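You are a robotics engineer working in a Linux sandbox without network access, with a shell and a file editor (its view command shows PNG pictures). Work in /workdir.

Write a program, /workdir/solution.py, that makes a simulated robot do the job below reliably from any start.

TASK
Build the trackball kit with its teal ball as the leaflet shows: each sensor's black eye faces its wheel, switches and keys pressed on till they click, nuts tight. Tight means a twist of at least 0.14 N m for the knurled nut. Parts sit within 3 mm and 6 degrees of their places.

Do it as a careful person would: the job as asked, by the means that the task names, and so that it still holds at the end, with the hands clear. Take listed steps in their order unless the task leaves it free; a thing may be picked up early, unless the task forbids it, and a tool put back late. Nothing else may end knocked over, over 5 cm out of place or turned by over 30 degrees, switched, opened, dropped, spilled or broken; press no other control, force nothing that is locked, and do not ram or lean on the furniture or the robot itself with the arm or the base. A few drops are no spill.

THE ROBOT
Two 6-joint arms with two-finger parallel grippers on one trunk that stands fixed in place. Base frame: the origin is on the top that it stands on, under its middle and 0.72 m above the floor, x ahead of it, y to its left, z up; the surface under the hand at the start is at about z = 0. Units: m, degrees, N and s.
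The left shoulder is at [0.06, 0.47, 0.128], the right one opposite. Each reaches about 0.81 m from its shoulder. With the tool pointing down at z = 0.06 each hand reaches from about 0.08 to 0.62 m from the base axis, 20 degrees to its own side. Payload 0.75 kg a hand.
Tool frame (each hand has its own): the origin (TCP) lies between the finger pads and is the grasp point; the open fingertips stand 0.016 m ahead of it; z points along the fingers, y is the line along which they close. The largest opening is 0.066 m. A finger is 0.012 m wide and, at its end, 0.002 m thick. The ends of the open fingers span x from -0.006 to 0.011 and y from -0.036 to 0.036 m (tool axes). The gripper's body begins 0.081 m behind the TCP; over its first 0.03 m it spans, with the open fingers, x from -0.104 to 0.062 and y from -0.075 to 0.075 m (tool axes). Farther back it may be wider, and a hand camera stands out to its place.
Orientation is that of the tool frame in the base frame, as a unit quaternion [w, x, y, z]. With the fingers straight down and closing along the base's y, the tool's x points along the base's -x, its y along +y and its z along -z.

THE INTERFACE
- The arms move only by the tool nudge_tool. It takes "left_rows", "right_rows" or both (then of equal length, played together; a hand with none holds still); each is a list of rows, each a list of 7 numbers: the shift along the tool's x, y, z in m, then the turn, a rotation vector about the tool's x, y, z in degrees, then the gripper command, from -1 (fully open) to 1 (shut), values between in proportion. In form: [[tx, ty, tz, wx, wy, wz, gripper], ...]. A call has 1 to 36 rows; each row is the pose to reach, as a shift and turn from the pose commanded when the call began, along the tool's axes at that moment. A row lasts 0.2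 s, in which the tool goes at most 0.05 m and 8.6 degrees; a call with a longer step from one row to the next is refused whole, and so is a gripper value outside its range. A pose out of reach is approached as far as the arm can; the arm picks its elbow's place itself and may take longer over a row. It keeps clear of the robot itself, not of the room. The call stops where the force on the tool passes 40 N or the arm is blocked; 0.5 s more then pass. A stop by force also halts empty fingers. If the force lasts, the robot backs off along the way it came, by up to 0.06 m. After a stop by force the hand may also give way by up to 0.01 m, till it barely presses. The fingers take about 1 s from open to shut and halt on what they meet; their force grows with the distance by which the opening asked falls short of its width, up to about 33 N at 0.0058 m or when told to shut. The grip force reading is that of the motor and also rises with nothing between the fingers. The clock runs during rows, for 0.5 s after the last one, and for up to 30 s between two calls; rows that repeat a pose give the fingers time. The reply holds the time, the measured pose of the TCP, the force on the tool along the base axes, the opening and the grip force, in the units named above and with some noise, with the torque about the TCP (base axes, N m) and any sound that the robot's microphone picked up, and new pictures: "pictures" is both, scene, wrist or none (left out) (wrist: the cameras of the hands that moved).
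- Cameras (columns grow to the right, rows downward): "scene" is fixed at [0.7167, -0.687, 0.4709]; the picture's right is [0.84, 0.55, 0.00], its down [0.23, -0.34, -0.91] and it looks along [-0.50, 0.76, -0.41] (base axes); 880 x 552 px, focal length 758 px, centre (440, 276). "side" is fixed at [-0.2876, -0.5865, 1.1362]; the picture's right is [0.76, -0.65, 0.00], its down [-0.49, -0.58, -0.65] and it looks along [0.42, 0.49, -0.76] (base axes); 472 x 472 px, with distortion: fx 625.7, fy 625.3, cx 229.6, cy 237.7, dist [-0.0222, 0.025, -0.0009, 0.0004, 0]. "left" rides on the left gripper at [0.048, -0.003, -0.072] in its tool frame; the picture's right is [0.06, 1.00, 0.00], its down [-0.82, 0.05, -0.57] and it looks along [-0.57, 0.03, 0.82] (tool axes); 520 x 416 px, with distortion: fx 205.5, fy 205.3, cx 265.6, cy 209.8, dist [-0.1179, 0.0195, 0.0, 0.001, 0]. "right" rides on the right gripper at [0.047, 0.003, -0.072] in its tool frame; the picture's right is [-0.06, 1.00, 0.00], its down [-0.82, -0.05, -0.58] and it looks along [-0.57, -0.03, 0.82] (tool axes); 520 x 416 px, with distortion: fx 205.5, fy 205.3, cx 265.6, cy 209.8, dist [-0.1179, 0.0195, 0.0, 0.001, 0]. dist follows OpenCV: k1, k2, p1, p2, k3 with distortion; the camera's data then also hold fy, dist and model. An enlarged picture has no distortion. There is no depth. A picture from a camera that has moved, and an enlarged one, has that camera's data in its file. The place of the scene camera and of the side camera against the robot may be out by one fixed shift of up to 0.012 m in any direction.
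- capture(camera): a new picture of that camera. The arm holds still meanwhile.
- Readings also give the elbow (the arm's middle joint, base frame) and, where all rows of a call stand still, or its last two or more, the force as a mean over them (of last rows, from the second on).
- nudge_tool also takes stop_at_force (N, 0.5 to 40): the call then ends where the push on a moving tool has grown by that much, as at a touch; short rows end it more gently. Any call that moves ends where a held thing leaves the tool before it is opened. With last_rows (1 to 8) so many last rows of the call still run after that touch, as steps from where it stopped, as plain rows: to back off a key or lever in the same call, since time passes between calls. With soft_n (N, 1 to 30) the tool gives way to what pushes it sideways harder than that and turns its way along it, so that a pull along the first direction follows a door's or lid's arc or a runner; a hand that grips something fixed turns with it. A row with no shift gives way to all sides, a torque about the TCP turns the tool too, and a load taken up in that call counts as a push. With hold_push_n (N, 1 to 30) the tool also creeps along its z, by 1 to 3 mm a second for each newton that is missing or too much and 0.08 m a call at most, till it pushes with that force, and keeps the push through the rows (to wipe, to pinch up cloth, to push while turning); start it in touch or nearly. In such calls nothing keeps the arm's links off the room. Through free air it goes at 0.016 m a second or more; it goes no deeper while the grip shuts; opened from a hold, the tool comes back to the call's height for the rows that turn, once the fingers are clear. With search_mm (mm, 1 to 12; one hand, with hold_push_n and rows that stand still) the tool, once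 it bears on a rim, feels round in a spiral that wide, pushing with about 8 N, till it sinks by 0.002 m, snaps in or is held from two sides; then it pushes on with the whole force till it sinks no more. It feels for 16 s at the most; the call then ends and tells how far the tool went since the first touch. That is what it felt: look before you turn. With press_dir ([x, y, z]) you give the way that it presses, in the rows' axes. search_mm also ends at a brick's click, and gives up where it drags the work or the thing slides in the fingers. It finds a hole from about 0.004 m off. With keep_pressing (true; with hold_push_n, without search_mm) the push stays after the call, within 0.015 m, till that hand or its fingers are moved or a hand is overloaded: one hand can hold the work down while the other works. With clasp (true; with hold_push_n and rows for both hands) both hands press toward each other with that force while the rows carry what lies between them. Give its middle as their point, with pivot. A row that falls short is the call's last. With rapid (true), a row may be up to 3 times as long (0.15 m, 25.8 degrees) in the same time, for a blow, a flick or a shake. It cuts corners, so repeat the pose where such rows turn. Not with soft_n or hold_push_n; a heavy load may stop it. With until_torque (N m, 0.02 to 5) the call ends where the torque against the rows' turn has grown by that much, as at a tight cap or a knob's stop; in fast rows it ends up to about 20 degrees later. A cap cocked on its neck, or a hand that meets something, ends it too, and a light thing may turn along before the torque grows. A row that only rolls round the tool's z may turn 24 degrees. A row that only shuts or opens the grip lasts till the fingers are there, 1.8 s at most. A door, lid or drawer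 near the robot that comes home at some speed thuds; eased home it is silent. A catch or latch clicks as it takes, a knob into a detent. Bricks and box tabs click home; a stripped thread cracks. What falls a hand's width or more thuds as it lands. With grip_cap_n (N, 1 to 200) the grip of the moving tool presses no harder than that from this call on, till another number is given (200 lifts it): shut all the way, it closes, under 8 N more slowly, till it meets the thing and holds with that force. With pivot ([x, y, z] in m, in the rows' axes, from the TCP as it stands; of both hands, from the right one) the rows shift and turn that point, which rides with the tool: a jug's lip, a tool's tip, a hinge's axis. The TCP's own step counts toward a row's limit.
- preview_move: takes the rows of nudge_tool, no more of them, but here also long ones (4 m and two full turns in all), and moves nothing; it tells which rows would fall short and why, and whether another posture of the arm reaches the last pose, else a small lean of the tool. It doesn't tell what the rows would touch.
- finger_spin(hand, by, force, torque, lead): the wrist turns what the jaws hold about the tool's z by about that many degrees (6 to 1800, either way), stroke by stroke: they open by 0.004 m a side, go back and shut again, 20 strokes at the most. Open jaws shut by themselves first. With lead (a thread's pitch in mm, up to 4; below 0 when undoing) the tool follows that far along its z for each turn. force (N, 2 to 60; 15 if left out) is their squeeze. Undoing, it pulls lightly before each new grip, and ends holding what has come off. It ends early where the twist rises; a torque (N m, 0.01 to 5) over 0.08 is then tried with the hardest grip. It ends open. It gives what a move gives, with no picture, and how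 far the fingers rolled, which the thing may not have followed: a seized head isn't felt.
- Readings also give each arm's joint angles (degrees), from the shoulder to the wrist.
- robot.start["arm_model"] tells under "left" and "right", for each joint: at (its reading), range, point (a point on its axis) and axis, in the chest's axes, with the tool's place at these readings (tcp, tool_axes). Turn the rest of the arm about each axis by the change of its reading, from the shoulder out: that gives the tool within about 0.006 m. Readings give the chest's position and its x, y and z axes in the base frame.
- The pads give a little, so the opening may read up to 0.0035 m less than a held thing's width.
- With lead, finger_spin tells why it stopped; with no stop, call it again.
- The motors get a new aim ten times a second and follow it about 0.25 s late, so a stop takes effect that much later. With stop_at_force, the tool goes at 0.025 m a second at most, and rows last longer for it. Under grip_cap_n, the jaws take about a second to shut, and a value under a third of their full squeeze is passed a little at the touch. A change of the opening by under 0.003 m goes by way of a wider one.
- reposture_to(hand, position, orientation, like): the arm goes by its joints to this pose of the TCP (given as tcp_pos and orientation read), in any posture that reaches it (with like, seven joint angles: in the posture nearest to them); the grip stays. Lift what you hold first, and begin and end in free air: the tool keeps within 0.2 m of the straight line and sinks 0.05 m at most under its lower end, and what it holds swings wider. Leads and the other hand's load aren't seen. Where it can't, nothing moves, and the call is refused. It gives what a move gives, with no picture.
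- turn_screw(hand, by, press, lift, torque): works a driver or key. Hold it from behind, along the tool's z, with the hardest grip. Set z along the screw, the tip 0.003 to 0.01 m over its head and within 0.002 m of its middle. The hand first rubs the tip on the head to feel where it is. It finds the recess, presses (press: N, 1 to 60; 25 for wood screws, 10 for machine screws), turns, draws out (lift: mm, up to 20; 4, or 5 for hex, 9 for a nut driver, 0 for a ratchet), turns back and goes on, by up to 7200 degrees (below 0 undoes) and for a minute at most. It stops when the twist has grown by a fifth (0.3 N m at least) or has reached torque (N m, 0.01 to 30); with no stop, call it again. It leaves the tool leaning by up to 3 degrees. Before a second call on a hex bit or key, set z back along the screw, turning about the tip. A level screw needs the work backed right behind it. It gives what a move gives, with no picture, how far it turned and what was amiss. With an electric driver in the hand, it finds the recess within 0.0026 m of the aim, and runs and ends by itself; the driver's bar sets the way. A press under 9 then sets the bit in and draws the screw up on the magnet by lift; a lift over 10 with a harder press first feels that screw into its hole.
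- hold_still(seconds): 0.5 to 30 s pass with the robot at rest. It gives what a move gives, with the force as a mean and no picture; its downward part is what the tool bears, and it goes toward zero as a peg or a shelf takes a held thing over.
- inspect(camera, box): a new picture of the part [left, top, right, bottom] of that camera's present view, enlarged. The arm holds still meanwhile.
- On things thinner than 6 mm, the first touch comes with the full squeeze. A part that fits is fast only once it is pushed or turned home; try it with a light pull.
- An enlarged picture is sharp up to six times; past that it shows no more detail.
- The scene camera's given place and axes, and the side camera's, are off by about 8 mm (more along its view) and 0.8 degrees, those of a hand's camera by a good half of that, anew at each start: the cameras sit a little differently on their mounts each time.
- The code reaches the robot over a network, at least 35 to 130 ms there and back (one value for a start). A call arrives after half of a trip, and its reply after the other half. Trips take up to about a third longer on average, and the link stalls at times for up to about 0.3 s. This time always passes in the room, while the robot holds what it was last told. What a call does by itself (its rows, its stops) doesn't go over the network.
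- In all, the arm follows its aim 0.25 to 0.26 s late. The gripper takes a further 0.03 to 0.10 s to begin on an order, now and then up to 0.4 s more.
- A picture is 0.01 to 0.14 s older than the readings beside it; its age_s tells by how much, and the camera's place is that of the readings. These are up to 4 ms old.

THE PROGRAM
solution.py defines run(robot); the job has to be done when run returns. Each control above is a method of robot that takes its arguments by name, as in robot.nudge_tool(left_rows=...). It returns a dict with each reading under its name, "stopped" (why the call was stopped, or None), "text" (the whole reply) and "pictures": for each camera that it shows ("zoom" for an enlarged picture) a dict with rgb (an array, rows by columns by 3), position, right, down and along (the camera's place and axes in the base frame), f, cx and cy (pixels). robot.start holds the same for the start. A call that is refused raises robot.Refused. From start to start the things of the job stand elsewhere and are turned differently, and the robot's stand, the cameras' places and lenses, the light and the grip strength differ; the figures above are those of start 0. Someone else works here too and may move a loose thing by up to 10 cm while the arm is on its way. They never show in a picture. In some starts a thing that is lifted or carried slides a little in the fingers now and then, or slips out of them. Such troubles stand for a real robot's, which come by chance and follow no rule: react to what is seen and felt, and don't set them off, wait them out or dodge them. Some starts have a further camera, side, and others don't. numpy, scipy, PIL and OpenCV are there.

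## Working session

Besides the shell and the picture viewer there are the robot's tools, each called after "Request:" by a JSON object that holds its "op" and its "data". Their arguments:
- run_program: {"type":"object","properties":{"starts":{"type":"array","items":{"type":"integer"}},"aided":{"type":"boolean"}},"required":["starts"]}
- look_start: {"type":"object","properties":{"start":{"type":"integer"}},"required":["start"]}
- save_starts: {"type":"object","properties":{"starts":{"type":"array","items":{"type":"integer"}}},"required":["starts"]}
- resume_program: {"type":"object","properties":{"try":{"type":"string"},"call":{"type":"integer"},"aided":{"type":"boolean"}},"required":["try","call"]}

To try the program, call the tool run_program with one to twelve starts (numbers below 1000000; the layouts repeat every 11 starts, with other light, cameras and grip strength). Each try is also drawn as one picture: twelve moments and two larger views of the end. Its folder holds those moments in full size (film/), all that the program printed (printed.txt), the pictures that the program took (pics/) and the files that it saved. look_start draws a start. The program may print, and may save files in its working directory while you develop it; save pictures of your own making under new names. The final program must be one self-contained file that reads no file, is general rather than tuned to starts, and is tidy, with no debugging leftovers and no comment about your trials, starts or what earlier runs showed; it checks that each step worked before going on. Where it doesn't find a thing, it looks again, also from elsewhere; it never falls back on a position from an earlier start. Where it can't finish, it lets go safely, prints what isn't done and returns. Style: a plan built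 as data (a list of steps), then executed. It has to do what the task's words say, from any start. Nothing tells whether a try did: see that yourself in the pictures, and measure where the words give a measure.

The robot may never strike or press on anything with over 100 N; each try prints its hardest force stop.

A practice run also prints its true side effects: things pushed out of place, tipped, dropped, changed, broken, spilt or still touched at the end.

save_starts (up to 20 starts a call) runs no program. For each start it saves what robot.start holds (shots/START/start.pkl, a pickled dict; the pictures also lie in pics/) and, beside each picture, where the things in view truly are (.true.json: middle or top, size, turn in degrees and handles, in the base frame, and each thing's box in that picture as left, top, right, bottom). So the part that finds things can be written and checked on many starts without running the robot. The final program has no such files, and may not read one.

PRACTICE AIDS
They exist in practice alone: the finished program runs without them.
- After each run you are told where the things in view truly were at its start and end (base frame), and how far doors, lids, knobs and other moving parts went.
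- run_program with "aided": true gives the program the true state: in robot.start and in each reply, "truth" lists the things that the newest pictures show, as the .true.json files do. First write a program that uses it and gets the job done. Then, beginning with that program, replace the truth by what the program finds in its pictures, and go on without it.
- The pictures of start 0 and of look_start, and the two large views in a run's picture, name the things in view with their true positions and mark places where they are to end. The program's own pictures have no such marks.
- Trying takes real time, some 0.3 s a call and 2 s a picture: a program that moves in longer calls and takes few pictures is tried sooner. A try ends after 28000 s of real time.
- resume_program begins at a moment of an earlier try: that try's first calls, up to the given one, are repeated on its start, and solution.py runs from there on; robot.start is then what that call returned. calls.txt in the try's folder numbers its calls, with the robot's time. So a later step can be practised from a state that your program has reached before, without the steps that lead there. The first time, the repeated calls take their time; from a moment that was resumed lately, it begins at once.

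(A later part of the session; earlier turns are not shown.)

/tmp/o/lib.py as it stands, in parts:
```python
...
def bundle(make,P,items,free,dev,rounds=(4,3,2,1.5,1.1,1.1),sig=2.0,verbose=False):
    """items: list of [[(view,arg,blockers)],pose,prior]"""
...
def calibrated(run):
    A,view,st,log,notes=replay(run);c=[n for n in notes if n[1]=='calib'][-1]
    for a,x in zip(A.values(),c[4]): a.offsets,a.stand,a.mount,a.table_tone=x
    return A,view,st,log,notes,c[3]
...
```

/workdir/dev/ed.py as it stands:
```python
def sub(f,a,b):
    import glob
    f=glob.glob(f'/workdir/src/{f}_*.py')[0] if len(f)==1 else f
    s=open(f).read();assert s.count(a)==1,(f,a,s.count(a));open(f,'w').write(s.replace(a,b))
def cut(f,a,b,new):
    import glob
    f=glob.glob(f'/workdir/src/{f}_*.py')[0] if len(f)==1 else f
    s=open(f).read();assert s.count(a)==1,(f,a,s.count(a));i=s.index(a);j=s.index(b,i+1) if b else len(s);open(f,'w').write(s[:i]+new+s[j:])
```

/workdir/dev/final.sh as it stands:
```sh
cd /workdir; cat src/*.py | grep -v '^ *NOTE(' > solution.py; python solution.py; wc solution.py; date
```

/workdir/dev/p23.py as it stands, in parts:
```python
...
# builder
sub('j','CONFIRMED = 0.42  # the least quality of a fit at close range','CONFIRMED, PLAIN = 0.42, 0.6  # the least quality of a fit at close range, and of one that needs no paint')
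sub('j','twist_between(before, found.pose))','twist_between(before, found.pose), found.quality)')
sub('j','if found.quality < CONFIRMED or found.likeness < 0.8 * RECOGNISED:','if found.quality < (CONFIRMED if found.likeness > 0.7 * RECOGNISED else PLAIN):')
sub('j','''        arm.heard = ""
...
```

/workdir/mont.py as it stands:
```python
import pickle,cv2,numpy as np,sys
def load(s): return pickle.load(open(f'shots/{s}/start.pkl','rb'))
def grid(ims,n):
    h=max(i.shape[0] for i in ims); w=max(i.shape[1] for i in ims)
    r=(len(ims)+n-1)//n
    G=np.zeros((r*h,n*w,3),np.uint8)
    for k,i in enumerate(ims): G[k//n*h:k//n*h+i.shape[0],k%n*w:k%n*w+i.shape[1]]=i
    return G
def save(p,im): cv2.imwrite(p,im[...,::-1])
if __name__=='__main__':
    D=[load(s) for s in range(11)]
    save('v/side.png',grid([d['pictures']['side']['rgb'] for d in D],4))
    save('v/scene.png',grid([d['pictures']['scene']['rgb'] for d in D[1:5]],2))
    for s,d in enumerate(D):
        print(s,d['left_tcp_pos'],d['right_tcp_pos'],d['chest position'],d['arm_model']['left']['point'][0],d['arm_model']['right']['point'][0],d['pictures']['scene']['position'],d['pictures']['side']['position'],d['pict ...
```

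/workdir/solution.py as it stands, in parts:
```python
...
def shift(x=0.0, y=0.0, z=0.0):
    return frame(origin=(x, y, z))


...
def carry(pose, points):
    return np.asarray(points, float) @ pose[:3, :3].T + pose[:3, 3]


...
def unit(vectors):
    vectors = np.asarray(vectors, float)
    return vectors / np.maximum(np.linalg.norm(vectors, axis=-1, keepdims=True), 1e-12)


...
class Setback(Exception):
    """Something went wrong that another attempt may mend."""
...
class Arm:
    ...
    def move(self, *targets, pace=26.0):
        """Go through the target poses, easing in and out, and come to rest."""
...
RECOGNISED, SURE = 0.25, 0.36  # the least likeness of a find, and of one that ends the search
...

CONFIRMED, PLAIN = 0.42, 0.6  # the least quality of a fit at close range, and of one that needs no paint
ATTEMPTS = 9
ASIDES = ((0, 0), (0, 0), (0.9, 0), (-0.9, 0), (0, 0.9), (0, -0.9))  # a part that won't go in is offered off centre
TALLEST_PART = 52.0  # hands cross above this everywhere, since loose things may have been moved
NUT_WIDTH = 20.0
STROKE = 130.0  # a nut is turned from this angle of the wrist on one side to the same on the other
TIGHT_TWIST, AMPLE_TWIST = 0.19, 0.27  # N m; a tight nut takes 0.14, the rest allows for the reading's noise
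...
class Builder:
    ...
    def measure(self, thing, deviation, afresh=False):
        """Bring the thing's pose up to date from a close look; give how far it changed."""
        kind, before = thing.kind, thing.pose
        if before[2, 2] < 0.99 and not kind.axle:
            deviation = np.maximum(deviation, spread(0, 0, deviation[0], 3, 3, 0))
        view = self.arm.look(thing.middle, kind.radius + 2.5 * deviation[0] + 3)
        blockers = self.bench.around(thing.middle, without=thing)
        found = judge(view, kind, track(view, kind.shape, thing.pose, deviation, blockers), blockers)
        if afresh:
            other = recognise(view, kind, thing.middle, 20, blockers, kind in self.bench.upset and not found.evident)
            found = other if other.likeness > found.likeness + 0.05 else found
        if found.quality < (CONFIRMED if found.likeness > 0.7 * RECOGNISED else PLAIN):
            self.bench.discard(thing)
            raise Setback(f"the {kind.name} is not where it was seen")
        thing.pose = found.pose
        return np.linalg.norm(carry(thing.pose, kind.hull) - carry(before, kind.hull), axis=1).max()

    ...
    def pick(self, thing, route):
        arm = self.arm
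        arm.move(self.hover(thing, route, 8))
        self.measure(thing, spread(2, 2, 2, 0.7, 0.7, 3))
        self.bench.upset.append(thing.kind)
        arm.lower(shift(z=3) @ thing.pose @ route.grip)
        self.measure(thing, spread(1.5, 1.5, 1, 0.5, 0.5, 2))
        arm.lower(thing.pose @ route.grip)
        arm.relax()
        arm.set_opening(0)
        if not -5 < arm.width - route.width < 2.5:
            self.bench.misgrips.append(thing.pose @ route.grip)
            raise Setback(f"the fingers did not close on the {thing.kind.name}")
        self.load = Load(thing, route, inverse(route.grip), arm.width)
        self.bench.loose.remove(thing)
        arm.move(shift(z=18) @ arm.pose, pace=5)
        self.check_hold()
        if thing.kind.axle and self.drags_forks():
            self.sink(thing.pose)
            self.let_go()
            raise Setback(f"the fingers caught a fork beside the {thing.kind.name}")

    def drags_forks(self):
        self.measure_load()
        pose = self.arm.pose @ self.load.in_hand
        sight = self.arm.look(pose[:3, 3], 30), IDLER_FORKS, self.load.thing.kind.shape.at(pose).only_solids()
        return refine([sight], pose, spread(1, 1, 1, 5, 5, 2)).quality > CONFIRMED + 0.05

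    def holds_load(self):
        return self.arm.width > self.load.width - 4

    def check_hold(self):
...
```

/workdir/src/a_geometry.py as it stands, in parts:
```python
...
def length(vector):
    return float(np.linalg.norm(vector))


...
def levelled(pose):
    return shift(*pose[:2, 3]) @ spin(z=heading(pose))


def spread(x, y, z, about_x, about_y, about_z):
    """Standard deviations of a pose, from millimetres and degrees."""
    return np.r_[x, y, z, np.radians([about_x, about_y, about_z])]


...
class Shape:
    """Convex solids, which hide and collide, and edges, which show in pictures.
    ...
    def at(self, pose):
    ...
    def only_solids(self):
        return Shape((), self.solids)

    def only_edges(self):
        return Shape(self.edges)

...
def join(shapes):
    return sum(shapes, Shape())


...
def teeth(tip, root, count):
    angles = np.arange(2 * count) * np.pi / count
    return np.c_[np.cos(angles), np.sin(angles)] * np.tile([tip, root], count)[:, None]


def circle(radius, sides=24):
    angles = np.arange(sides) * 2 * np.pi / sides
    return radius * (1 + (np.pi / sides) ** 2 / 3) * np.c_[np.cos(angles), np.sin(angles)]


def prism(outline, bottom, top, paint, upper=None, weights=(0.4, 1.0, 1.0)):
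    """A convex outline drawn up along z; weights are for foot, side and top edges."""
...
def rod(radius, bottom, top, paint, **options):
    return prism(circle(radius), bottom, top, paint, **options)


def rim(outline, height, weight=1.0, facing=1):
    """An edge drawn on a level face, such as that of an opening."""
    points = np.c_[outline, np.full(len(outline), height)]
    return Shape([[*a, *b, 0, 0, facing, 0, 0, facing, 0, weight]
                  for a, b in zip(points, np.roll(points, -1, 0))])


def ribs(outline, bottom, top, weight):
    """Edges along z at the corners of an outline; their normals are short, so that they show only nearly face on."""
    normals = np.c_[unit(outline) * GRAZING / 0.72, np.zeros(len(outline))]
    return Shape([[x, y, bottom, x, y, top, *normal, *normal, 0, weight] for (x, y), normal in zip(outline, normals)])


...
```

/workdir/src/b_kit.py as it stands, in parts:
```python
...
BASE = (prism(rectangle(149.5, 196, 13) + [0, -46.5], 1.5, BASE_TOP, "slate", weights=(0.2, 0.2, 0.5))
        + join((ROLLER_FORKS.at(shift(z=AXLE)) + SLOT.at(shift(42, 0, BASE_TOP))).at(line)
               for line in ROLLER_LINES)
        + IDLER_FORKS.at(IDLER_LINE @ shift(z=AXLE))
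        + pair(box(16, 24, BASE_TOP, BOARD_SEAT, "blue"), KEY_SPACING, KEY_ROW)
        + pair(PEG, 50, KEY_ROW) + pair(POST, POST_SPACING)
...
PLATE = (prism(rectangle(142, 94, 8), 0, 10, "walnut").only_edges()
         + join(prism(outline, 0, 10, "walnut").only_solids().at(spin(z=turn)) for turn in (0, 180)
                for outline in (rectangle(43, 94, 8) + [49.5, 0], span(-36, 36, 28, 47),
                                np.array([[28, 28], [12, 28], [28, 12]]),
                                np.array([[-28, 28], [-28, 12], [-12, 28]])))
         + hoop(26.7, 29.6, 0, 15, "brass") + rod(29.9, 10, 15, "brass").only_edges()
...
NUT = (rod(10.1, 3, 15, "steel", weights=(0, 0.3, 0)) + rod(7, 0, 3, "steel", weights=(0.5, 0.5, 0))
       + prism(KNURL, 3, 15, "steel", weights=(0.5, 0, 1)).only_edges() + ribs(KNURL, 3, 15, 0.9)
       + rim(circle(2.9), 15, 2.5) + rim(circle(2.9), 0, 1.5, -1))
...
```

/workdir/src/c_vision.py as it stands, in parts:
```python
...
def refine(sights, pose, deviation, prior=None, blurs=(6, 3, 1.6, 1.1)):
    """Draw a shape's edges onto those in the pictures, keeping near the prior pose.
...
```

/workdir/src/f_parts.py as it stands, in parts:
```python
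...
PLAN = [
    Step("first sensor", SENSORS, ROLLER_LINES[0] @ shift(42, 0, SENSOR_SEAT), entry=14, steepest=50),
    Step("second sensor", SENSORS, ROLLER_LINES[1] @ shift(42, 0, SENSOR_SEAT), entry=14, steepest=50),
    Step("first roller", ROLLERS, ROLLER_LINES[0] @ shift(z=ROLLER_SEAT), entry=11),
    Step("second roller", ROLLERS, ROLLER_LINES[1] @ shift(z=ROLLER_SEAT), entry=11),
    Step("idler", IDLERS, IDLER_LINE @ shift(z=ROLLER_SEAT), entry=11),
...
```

View /workdir/dev/v/a.png

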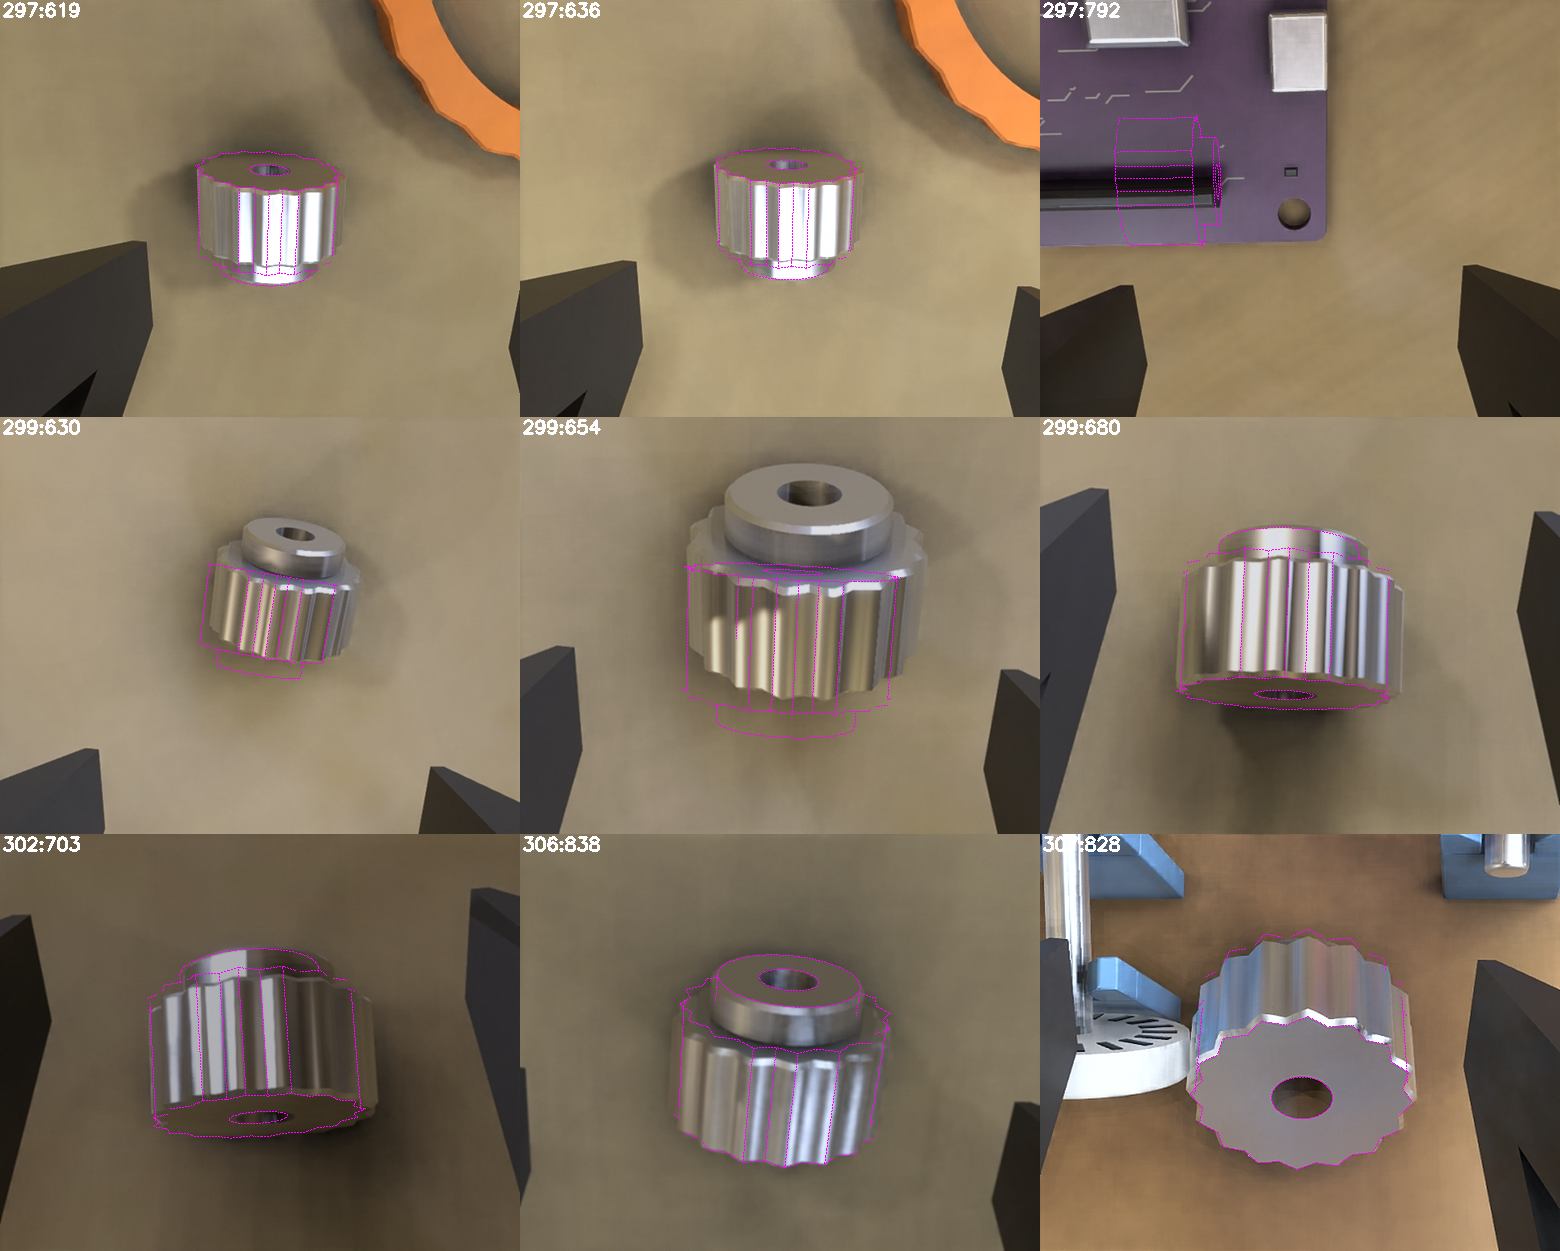

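```bash
cd /workdir/dev; cat lib.py | head -70; cat nl.py; nproc
```

```text
import sys,glob,pickle,os
sys.path.insert(0,'/workdir')
for _f in sorted(glob.glob('/workdir/src/*.py')): exec(compile(open(_f).read(),_f,'exec'))
from mont import grid,save,load
np.set_printoptions(suppress=True,linewidth=200,precision=2)
def campose(p):
    R=np.array([p['right'],p['down'],p['along']]).T;u,_,v=np.linalg.svd(R)
    return frame(u@v,np.array(p['position'])*1e3)
def draw(view,shape,blockers=Shape(),im=None,col=(255,0,255),s=1):
    im=cv2.resize(view.photo.rgb,None,fx=s,fy=s,interpolation=cv2.INTER_CUBIC) if im is None else im
    for u in edge_samples(view,shape,blockers,most=3000)[1]:
        x,y=np.round((u+.5)*s-.5).astype(int);im[y,x]=col
    return im
def bundle(make,P,items,free,dev,rounds=(4,3,2,1.5,1.1,1.1),sig=2.0,verbose=False):
    """items: list of [[(view,arg,blockers)],pose,prior]"""
    P=dict(P);P0=dict(P)
    for sg in rounds:
        n=len(free);H=np.eye(n)/sig**2;g=np.array([(P0[k]-P[k])/sig**2 for k in free]);C={}
        def get(arg):
            if arg not in C:
                mk=(lambda P:make(P)) if arg is None else (lambda P:make(P,arg))
                S=mk(P);C[arg]=S,np.array([(mk({**P,k:P[k]+.01}).edges[:,:6]-S.edges[:,:6])/.01 for k in free])
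            return C[arg]
        qs=[]
        for it in items:
            f=refine([(v,get(a)[0],b) for v,a,b in it[0]],it[1],dev,prior=it[2],blurs=(sg*1.5,sg));it[1]=f.pose;qs.append(f.quality)
            A=[];B=[];w=[];r=[]
            for v,a,b in it[0]:
                S,D=get(a);Sp=S.at(f.pose);W=Sp.edges[:,13].copy();Sp.edges[:,13]=np.arange(len(W))
                pts,pix,nor,idx=edge_samples(v,Sp,b,most=2000);idx=idx.astype(int)
                if len(pts)<9: continue
                e=Sp.edges[idx];t=(np.linalg.norm(pts-e[:,:3],axis=1)/np.linalg.norm(e[:,3:6]-e[:,:3],axis=1))[None,:,None]
                d=(D[:,idx,:3]*(1-t)+D[:,idx,3:]*t)@f.pose[:3,:3].T
                J=pixel_rates(v,pts,nor,f.pose[:3,3]);fo,tr=match_edges(*edge_profiles(v,pix,nor,int(3*sg+3)),np.zeros(len(pts)),sg)
                A.append(J);B.append((d*J[None,:,:3]).sum(2).T);w.append(tr*W[idx]*.1);r.append(fo)
            if not A: continue
            A,B,w,r=map(np.concatenate,(A,B,w,r));St=np.diag(dev**-2.)
            Haa=np.linalg.inv(A.T*w@A+St);Hab=A.T*w@B
            H+=B.T*w@B-Hab.T@Haa@Hab;g+=B.T*w@r-Hab.T@Haa@(A.T*w@r-St@twist_between(it[2],f.pose))
        d=np.linalg.solve(H,g)
        for k,x in zip(free,d): P[k]+=x
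        if verbose: print(sg,'q',np.round(np.mean(qs),3),np.round(min(qs),2),'step',np.round(abs(d).max(),2))
    sd=np.sqrt(np.diag(np.linalg.inv(H)))
    print('q',np.round(np.mean(qs),2),np.round(min(qs),2),{k:round(float(v),2) for k,v in P.items()},'loose',{k:round(float(s),2) for k,s in zip(free,sd) if s>.15})
    return P
import json
View.rgb=property(lambda s:s.photo.rgb)
def loadrun(run):
    d=run if os.path.isdir(run) else f'/workdir/runs/{run}'
    st,log,notes=pickle.load(open(d+'/log.pkl','rb'));return d,st,log,notes
def runpics(d,log):
    """index of call -> picture with rgb loader"""
    files=sorted(f for f in glob.glob(d+'/pics/*_zoom.png'));files.sort(key=lambda f:int(os.path.basename(f).split('_')[0]))
    idx=[i for i,l in enumerate(log) if l[0]=='inspect']
    files=files[len(files)-len(idx):]
    return dict(zip(idx,files))
def getpic(log,files,i):
    p=dict(log[i][2]['pictures']['zoom']);p['rgb']=cv2.imread(files[i])[...,::-1].copy();return p
def plot(curves,w=300,h=260,title=''):
    im=np.full((h,w,3),255,np.uint8);P=np.vstack([np.c_[x,y] for x,y in curves]);lo,hi=P.min(0),P.max(0)
    cols=[(220,0,0),(0,150,0),(0,0,255),(200,140,0),(160,0,200),(0,170,190),(0,0,0)]
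    for k,(x,y) in enumerate(curves):
        p=(np.c_[x,y]-lo)/np.maximum(hi-lo,1e-9)*[w-20,-(h-35)]+[10,h-10];cv2.polylines(im,[np.int32(p)],False,cols[k%7],1,cv2.LINE_AA)
    cv2.putText(im,f'{title} y {lo[1]:.2f}..{hi[1]:.2f}',(4,14),0,.45,(0,0,0));cv2.rectangle(im,(0,0),(w-1,h-1),(0,0,0));return im
class Rb: pass
def replay(run):
    """arms and a function giving the view of call i"""
    d,st,log,notes=loadrun(run);F=runpics(d,log);r=Rb();r.start=st;A={h:Arm(r,h,[]) for h in('left','right')}
    def view(i):
        a=A[log[i][1]['camera']];a.read(next((log[j][2] for j in range(i,-1,-1) if 'left_tcp_pos' in log[j][2]),st));return a.framed(View(getpic(log,F,i),a))
import lib
from lib import *
import multiprocessing as mp
def job(s):
    A,view,st,log,notes,base=calibrated(f'038_start{s}');out=[];on=False;seen=[]
    for n in notes:
        if n[1]=='info' and n[2]=='STEP': on='nut' in n[3]
        if n[1]=='kit': base=levelled(n[3])
        if not(on and n[1]=='lead'): continue
        c=[x for x in n[4] if x[0]=='nut']
        if not c: continue
        v=view(n[5]);T=[t for t in log[n[5]][2].get('truth',[]) if 'nut' in t['name'] and length(v.project(np.array(t['centre'])*1e3)-[260,208])<170]
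        if c[0][1]<.25 and not T: continue
        if T and T[0].get('tilt',0)<20:
            key=tuple(T[0]['centre'])
            if key in seen: continue
            seen.append(key)
        b=(BASE+PLATE.at(PLAN[10].seat)).at(base).only_solids();b=Shape((),[x for x in b.solids if length(np.clip(n[2],x[0].min(0),x[0].max(0))-n[2])<70])
        t=recognise(v,NUTS,n[2],22+abs(NUTS.radius-n[3]),b,True)
        hit=bool(T) and length(v.project(np.array(T[0]['centre'])*1e3)-v.project(t.middle))<70
        out.append((('T%3d'%T[0].get('tilt',0) if T else 'none')+(' hit' if hit else ''),s,n[5]+1,round(c[0][1],2),round(t.likeness,2),round(np.degrees(np.arccos(t.pose[2,2])))))
    return out
R=sum(mp.Pool(2).map(job,(298,301,303,304,305,306),1),[])
for k,g in itertools.groupby(sorted(R),lambda r:r[0]): print(k,' '.join(f'{r[1]}:{r[2]} {r[3]}>{r[4]} t{r[5]};' for r in g))
2
```

```bash
cd /workdir/dev; cat > nv.py <<'E'
from lib import *
import time
items=[]
FALSE={(297,792),(299,630),(299,632),(299,652),(299,654),(307,867)}
for s in range(297,308):
    A,view,st,log,notes,base=calibrated(f'039_start{s}');k=0
    for n in notes:
        if n[1]=='kit': base=levelled(n[3])
        if n[1]=='measure' and n[2]=='nut':
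            tilt=np.degrees(np.arccos(np.clip(n[4][2,2],-1,1)));z=n[4][2,3]
            cat='false' if (s,n[0]) in FALSE else 'post' if z>50 else 'up' if tilt<20 else 'side' if 80<tilt<100 else 'down' if tilt>160 else 'tilt'
            if cat=='post':
                k+=1
                if k%5: continue
            b=(BASE+PLATE.at(PLAN[10].seat)).at(base).only_solids();b=Shape((),[x for x in b.solids if length(np.clip(n[4][:3,3],x[0].min(0),x[0].max(0))-n[4][:3,3])<30])
            items.append((cat,s,n[0],view(n[0]-1),n[4],b,n[6]))
def nut(P):
    K=teeth(P['tip'],P['root'],16);K2=teeth(P['tip']-P['b'],P['root']-P['b'],16);lo,hi=P['lo'],P['hi']
    return (rod(10.1,3,15,'steel',weights=(0,P['ws'],0))+rod(P['col'],P['c0'],3,'steel',weights=(.5,.5,0))
      +prism(K,lo,hi,'steel',weights=(P['wl'],0,1)).only_edges()+ribs(K,lo,hi,P['wr'])+rim(circle(2.9),15,2.5)+rim(circle(2.9),0,1.5,-1))
P0=dict(tip=10.6,root=9.63,b=0,lo=3,hi=15,col=7,c0=0,ws=.3,wl=.5,wr=.9)
def ev(S,name):
    R={}
    for cat,s,c,v,p,b,q in items:
        f=refine([(v,S,b)],p,spread(2,2,2,3,3,3) if cat not in('up','post') else spread(2,2,2,.7,.7,3),blurs=(3,1.6,1.1));R.setdefault(cat,[]).append(f.quality)
    print(name,' | '.join(f'{k} {np.mean(x):.2f} '+(' '.join(f'{y:.2f}' for y in sorted(x)[:4]) if k!='false' else ' '.join(f'{y:.2f}' for y in x)) for k,x in sorted(R.items())),flush=True)
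if __name__=='__main__':
    t=time.time();print(len(items));ev(NUT,'now');print(time.time()-t)
    I=[[[(v,None,b)],p,p] for cat,s,c,v,p,b,q in items if cat in('side','down','tilt')][::2]
    P=bundle(nut,P0,I,['tip','root','lo','hi','col','c0'],spread(2,2,2,3,3,3),rounds=(3,2,1.5,1.1),sig=.5)
    ev(nut(P),'fitted')
E
time python3 nv.py
```

```text
264
now down 0.61 0.44 0.48 0.55 0.57 | false 0.34 0.36 0.47 0.34 0.44 0.32 0.11 | post 0.72 0.61 0.63 0.64 0.66 | side 0.54 0.41 0.41 0.43 0.43 | tilt 0.65 0.50 0.51 0.52 0.57 | up 0.71 0.41 0.46 0.47 0.53
4.469723224639893
q 0.6 0.41 {'tip': 10.73, 'root': 9.78, 'b': 0.0, 'lo': 3.46, 'hi': 15.02, 'col': 7.15, 'c0': 0.01, 'ws': 0.3, 'wl': 0.5, 'wr': 0.9} loose {}
fitted down 0.64 0.42 0.45 0.54 0.61 | false 0.34 0.30 0.46 0.33 0.45 0.36 0.11 | post 0.74 0.60 0.62 0.63 0.65 | side 0.54 0.39 0.40 0.42 0.42 | tilt 0.67 0.52 0.54 0.55 0.56 | up 0.71 0.41 0.46 0.47 0.54
real	0m16.225s
user	0m15.968s
sys	0m0.432s
```

```bash
cd /workdir/dev; python3 - <<'E'
from ed import *
sub('j','''CONFIRMED, PLAIN = 0.42, 0.6  # the least quality of a fit at close range, and of one that needs no paint
''','''CONFIRMED = 0.42  # the least quality of a fit at close range
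FAINT, PLAIN = 0.36, 0.6  # the same where the thing's likeness is good, and where it is poor
''')
sub('j','''        if found.quality < (CONFIRMED if found.likeness > 0.7 * RECOGNISED else PLAIN):
''','''        least = FAINT if found.likeness > RECOGNISED else CONFIRMED if found.likeness > 0.7 * RECOGNISED else PLAIN
        if found.quality < least:
''')
sub('j','''TALLEST_PART = 52.0  # hands cross above this everywhere, since loose things may have been moved
''','''TALLEST_PART = 52.0  # hands cross above this everywhere, since loose things may have been moved
HOUSING = 95.0  # a shoulder's housing overhangs the table this far from its axis
''')
sub('j','''            raise Setback(f"the fingers caught a fork beside the {thing.kind.name}")
''','''            raise Setback(f"the fingers caught a fork beside the {thing.kind.name}")
        self.draw_clear()

    def draw_clear(self):
        """Draw the load out sideways if it lies under the housing of a shoulder."""
        for other in self.arms:
            corners = (carry(self.arm.pose @ self.load.in_hand, self.load.thing.kind.hull) - other.links.shoulder)[:, :2]
            outward = unit(corners.mean(0))
            if (covered := HOUSING - (corners @ outward).min()) > 0:
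                self.arm.move(shift(*covered * outward) @ self.arm.pose, pace=8)
''')
E
python3 - <<'E'
from ed import *
sub('j','''        for other in self.arms:
            corners = (carry(self.arm.pose @ self.load.in_hand, self.load.thing.kind.hull) - other.links.shoulder)[:, :2]
''','''        hull = carry(self.arm.pose @ self.load.in_hand, self.load.thing.kind.hull)
        for other in self.arms:
            corners = (hull - other.links.shoulder)[:, :2]
''')
E
cat smoke.py | head -60; time python3 smoke.py 1 0.04 | tail -8; time python3 smoke.py 2 0.04 | tail -4; sh final.sh; awk 'length>120' ../solution.py; grep -c NOTE ../solution.py
```

```text
# runs the builder against a kinematic mock with faked vision and random mishaps, to catch slips in the code
import lib,random,io,contextlib,collections
from pl import *
seed=int(sys.argv[1]);rnd=random.Random(seed);P=float(sys.argv[2]) if len(sys.argv)>2 else .02
st=loadrun(f'011_start{100+seed%11}')[1]
for h in('left','right'): st['pictures'][h]['rgb']=np.zeros((416,520,3),np.uint8)
class Mock:
    class Refused(Exception): pass
    def __init__(s):
        s.start=st;s.r=dict(st);s.L={h:Arm(s,h,[]) for h in('left','right')};s.C={h:a.links.pose(a.angles+a.lead) for h,a in s.L.items()};s.n=0
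    def nudge_tool(s,**kw):
        h='left' if 'left_rows' in kw else 'right';rows=np.array(kw[h+'_rows']);assert 1<=len(rows)<=36 and np.isfinite(rows).all();s.n+=1
        F=[np.eye(4)]+[frame(rotation(np.radians(r[3:6])),r[:3]*1e3) for r in rows]
        for a,b in itertools.pairwise(F):
            t=twist_between(a,b);assert length(t[:3])<50 and np.degrees(length(t[3:]))<(24 if length(t[:5])<1e-6 else 8.6),t
        s.C[h]=s.C[h]@F[-1];L=s.L[h].links;q=L.solve(s.C[h]);T=L.pose(q-L.sag(q));r=s.r=dict(s.r);x,y,z,w=Rotation.from_matrix(T[:3,:3]).as_quat()
        r[h+'_tcp_pos']=T[:3,3]/1e3;r[h+'_orientation']=[w,x,y,z];wd=(1-rows[-1,6])*33
        r[h+'_gripper_width']=(wd if wd>0 else W[0]-1*(W[0]!=22)-2*(W[0]==22) if rnd.random()>P/10 else 0)/1e3;r['heard']='snap' if rnd.random()<.03 else ''
        r['stopped']='torque' if 'until_torque' in kw and rnd.random()<.6 else None;r[h+'_ft_torque']=[0,0,.4*(wd==0)*rnd.random()];r['text']=''
        return r
    def inspect(s,camera,box): return {'pictures':{'zoom':dict(rgb=np.zeros((52,65,3),np.uint8),f=50,cx=32,cy=26)}}
W=[0];B=Builder(Mock());tb=truth_bench(st)[1];tb.loose.append(Thing(KINDS['yellow key'],shift(200,-300)))
def ff(pose,shape=None): return Fit(pose,.9 if rnd.random()>(.7 if shape is IDLER_FORKS else P) else .1,.8,100)
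lib.track=lambda v,sh,pose,*a,**k:ff(pose);lib.refine=lambda s,pose,*a,**k:ff(pose,s[0][1]);lib.paint_agreement=lambda *a:.9
lib.recognise=lambda v,k,*a:Thing(k,np.eye(4))
_pr=lib.plan_route
def pr(*a):
    r=_pr(*a);W[0]=r.width
    if r.cost==np.inf: print(a[3].name,a[2].middle,[(t.kind.name,t.middle.round()) for t in a[1].loose],file=sys.stderr)
    return r
lib.plan_route=pr
for a in B.arms: a.table_tone=np.zeros(3)
def survey(): B.bench.base=tb.base;B.bench.loose=list(tb.loose)
B.survey=survey;home=[(t.kind,t.pose) for t in tb.loose];_s=B.scout.search
B.scout.search=lambda w,cue=None:_s(w,cue)+[Thing(k,p,.8) for k,p in home if k in w]
o=io.StringIO()
with contextlib.redirect_stdout(o): left=B.build()
print(seed,B.robot.n,'left',len(left),[l[9:45] for l in o.getvalue().split('\n')][:14])
1 855 left 0 ['the sensor is not where it was seen', 'the sensor is not where it was seen', 'the fingers caught a fork beside the', 'the red switch has not clicked home', 'the yellow switch has not clicked ho', 'the red key has not clicked home', 'the red key is not where it was seen', 'the red key has not clicked home', 'the yellow key has not clicked home', 'the yellow key has not clicked home', 'the yellow key is not where it was s', 'the nut is not where it was seen', 'the nut is not where it was seen', 'the teal ball is not where it was se']
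2 749 left 0 ['the base is not where it was seen', 'the slotted roller is not where it w', 'the slotted roller is not where it w', 'the red switch has not clicked home', 'the yellow switch has not clicked ho', 'the top plate is not where it was se', 'the nut is not where it was seen', 'the nut is not where it was seen', 'the teal ball is not where it was se', '']
 1970 11606 98417 solution.py
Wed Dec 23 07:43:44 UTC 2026
0
real	0m33.114s
user	0m46.929s
sys	0m1.224s

real	0m29.687s
user	0m42.174s
sys	0m0.966s
```

```bash
cd /workdir; rm -rf old/src_040; cp -r src old/src_040; df -h /workdir | tail -1
```

```text
/dev/vda        252G   12G   70G  15% /
```

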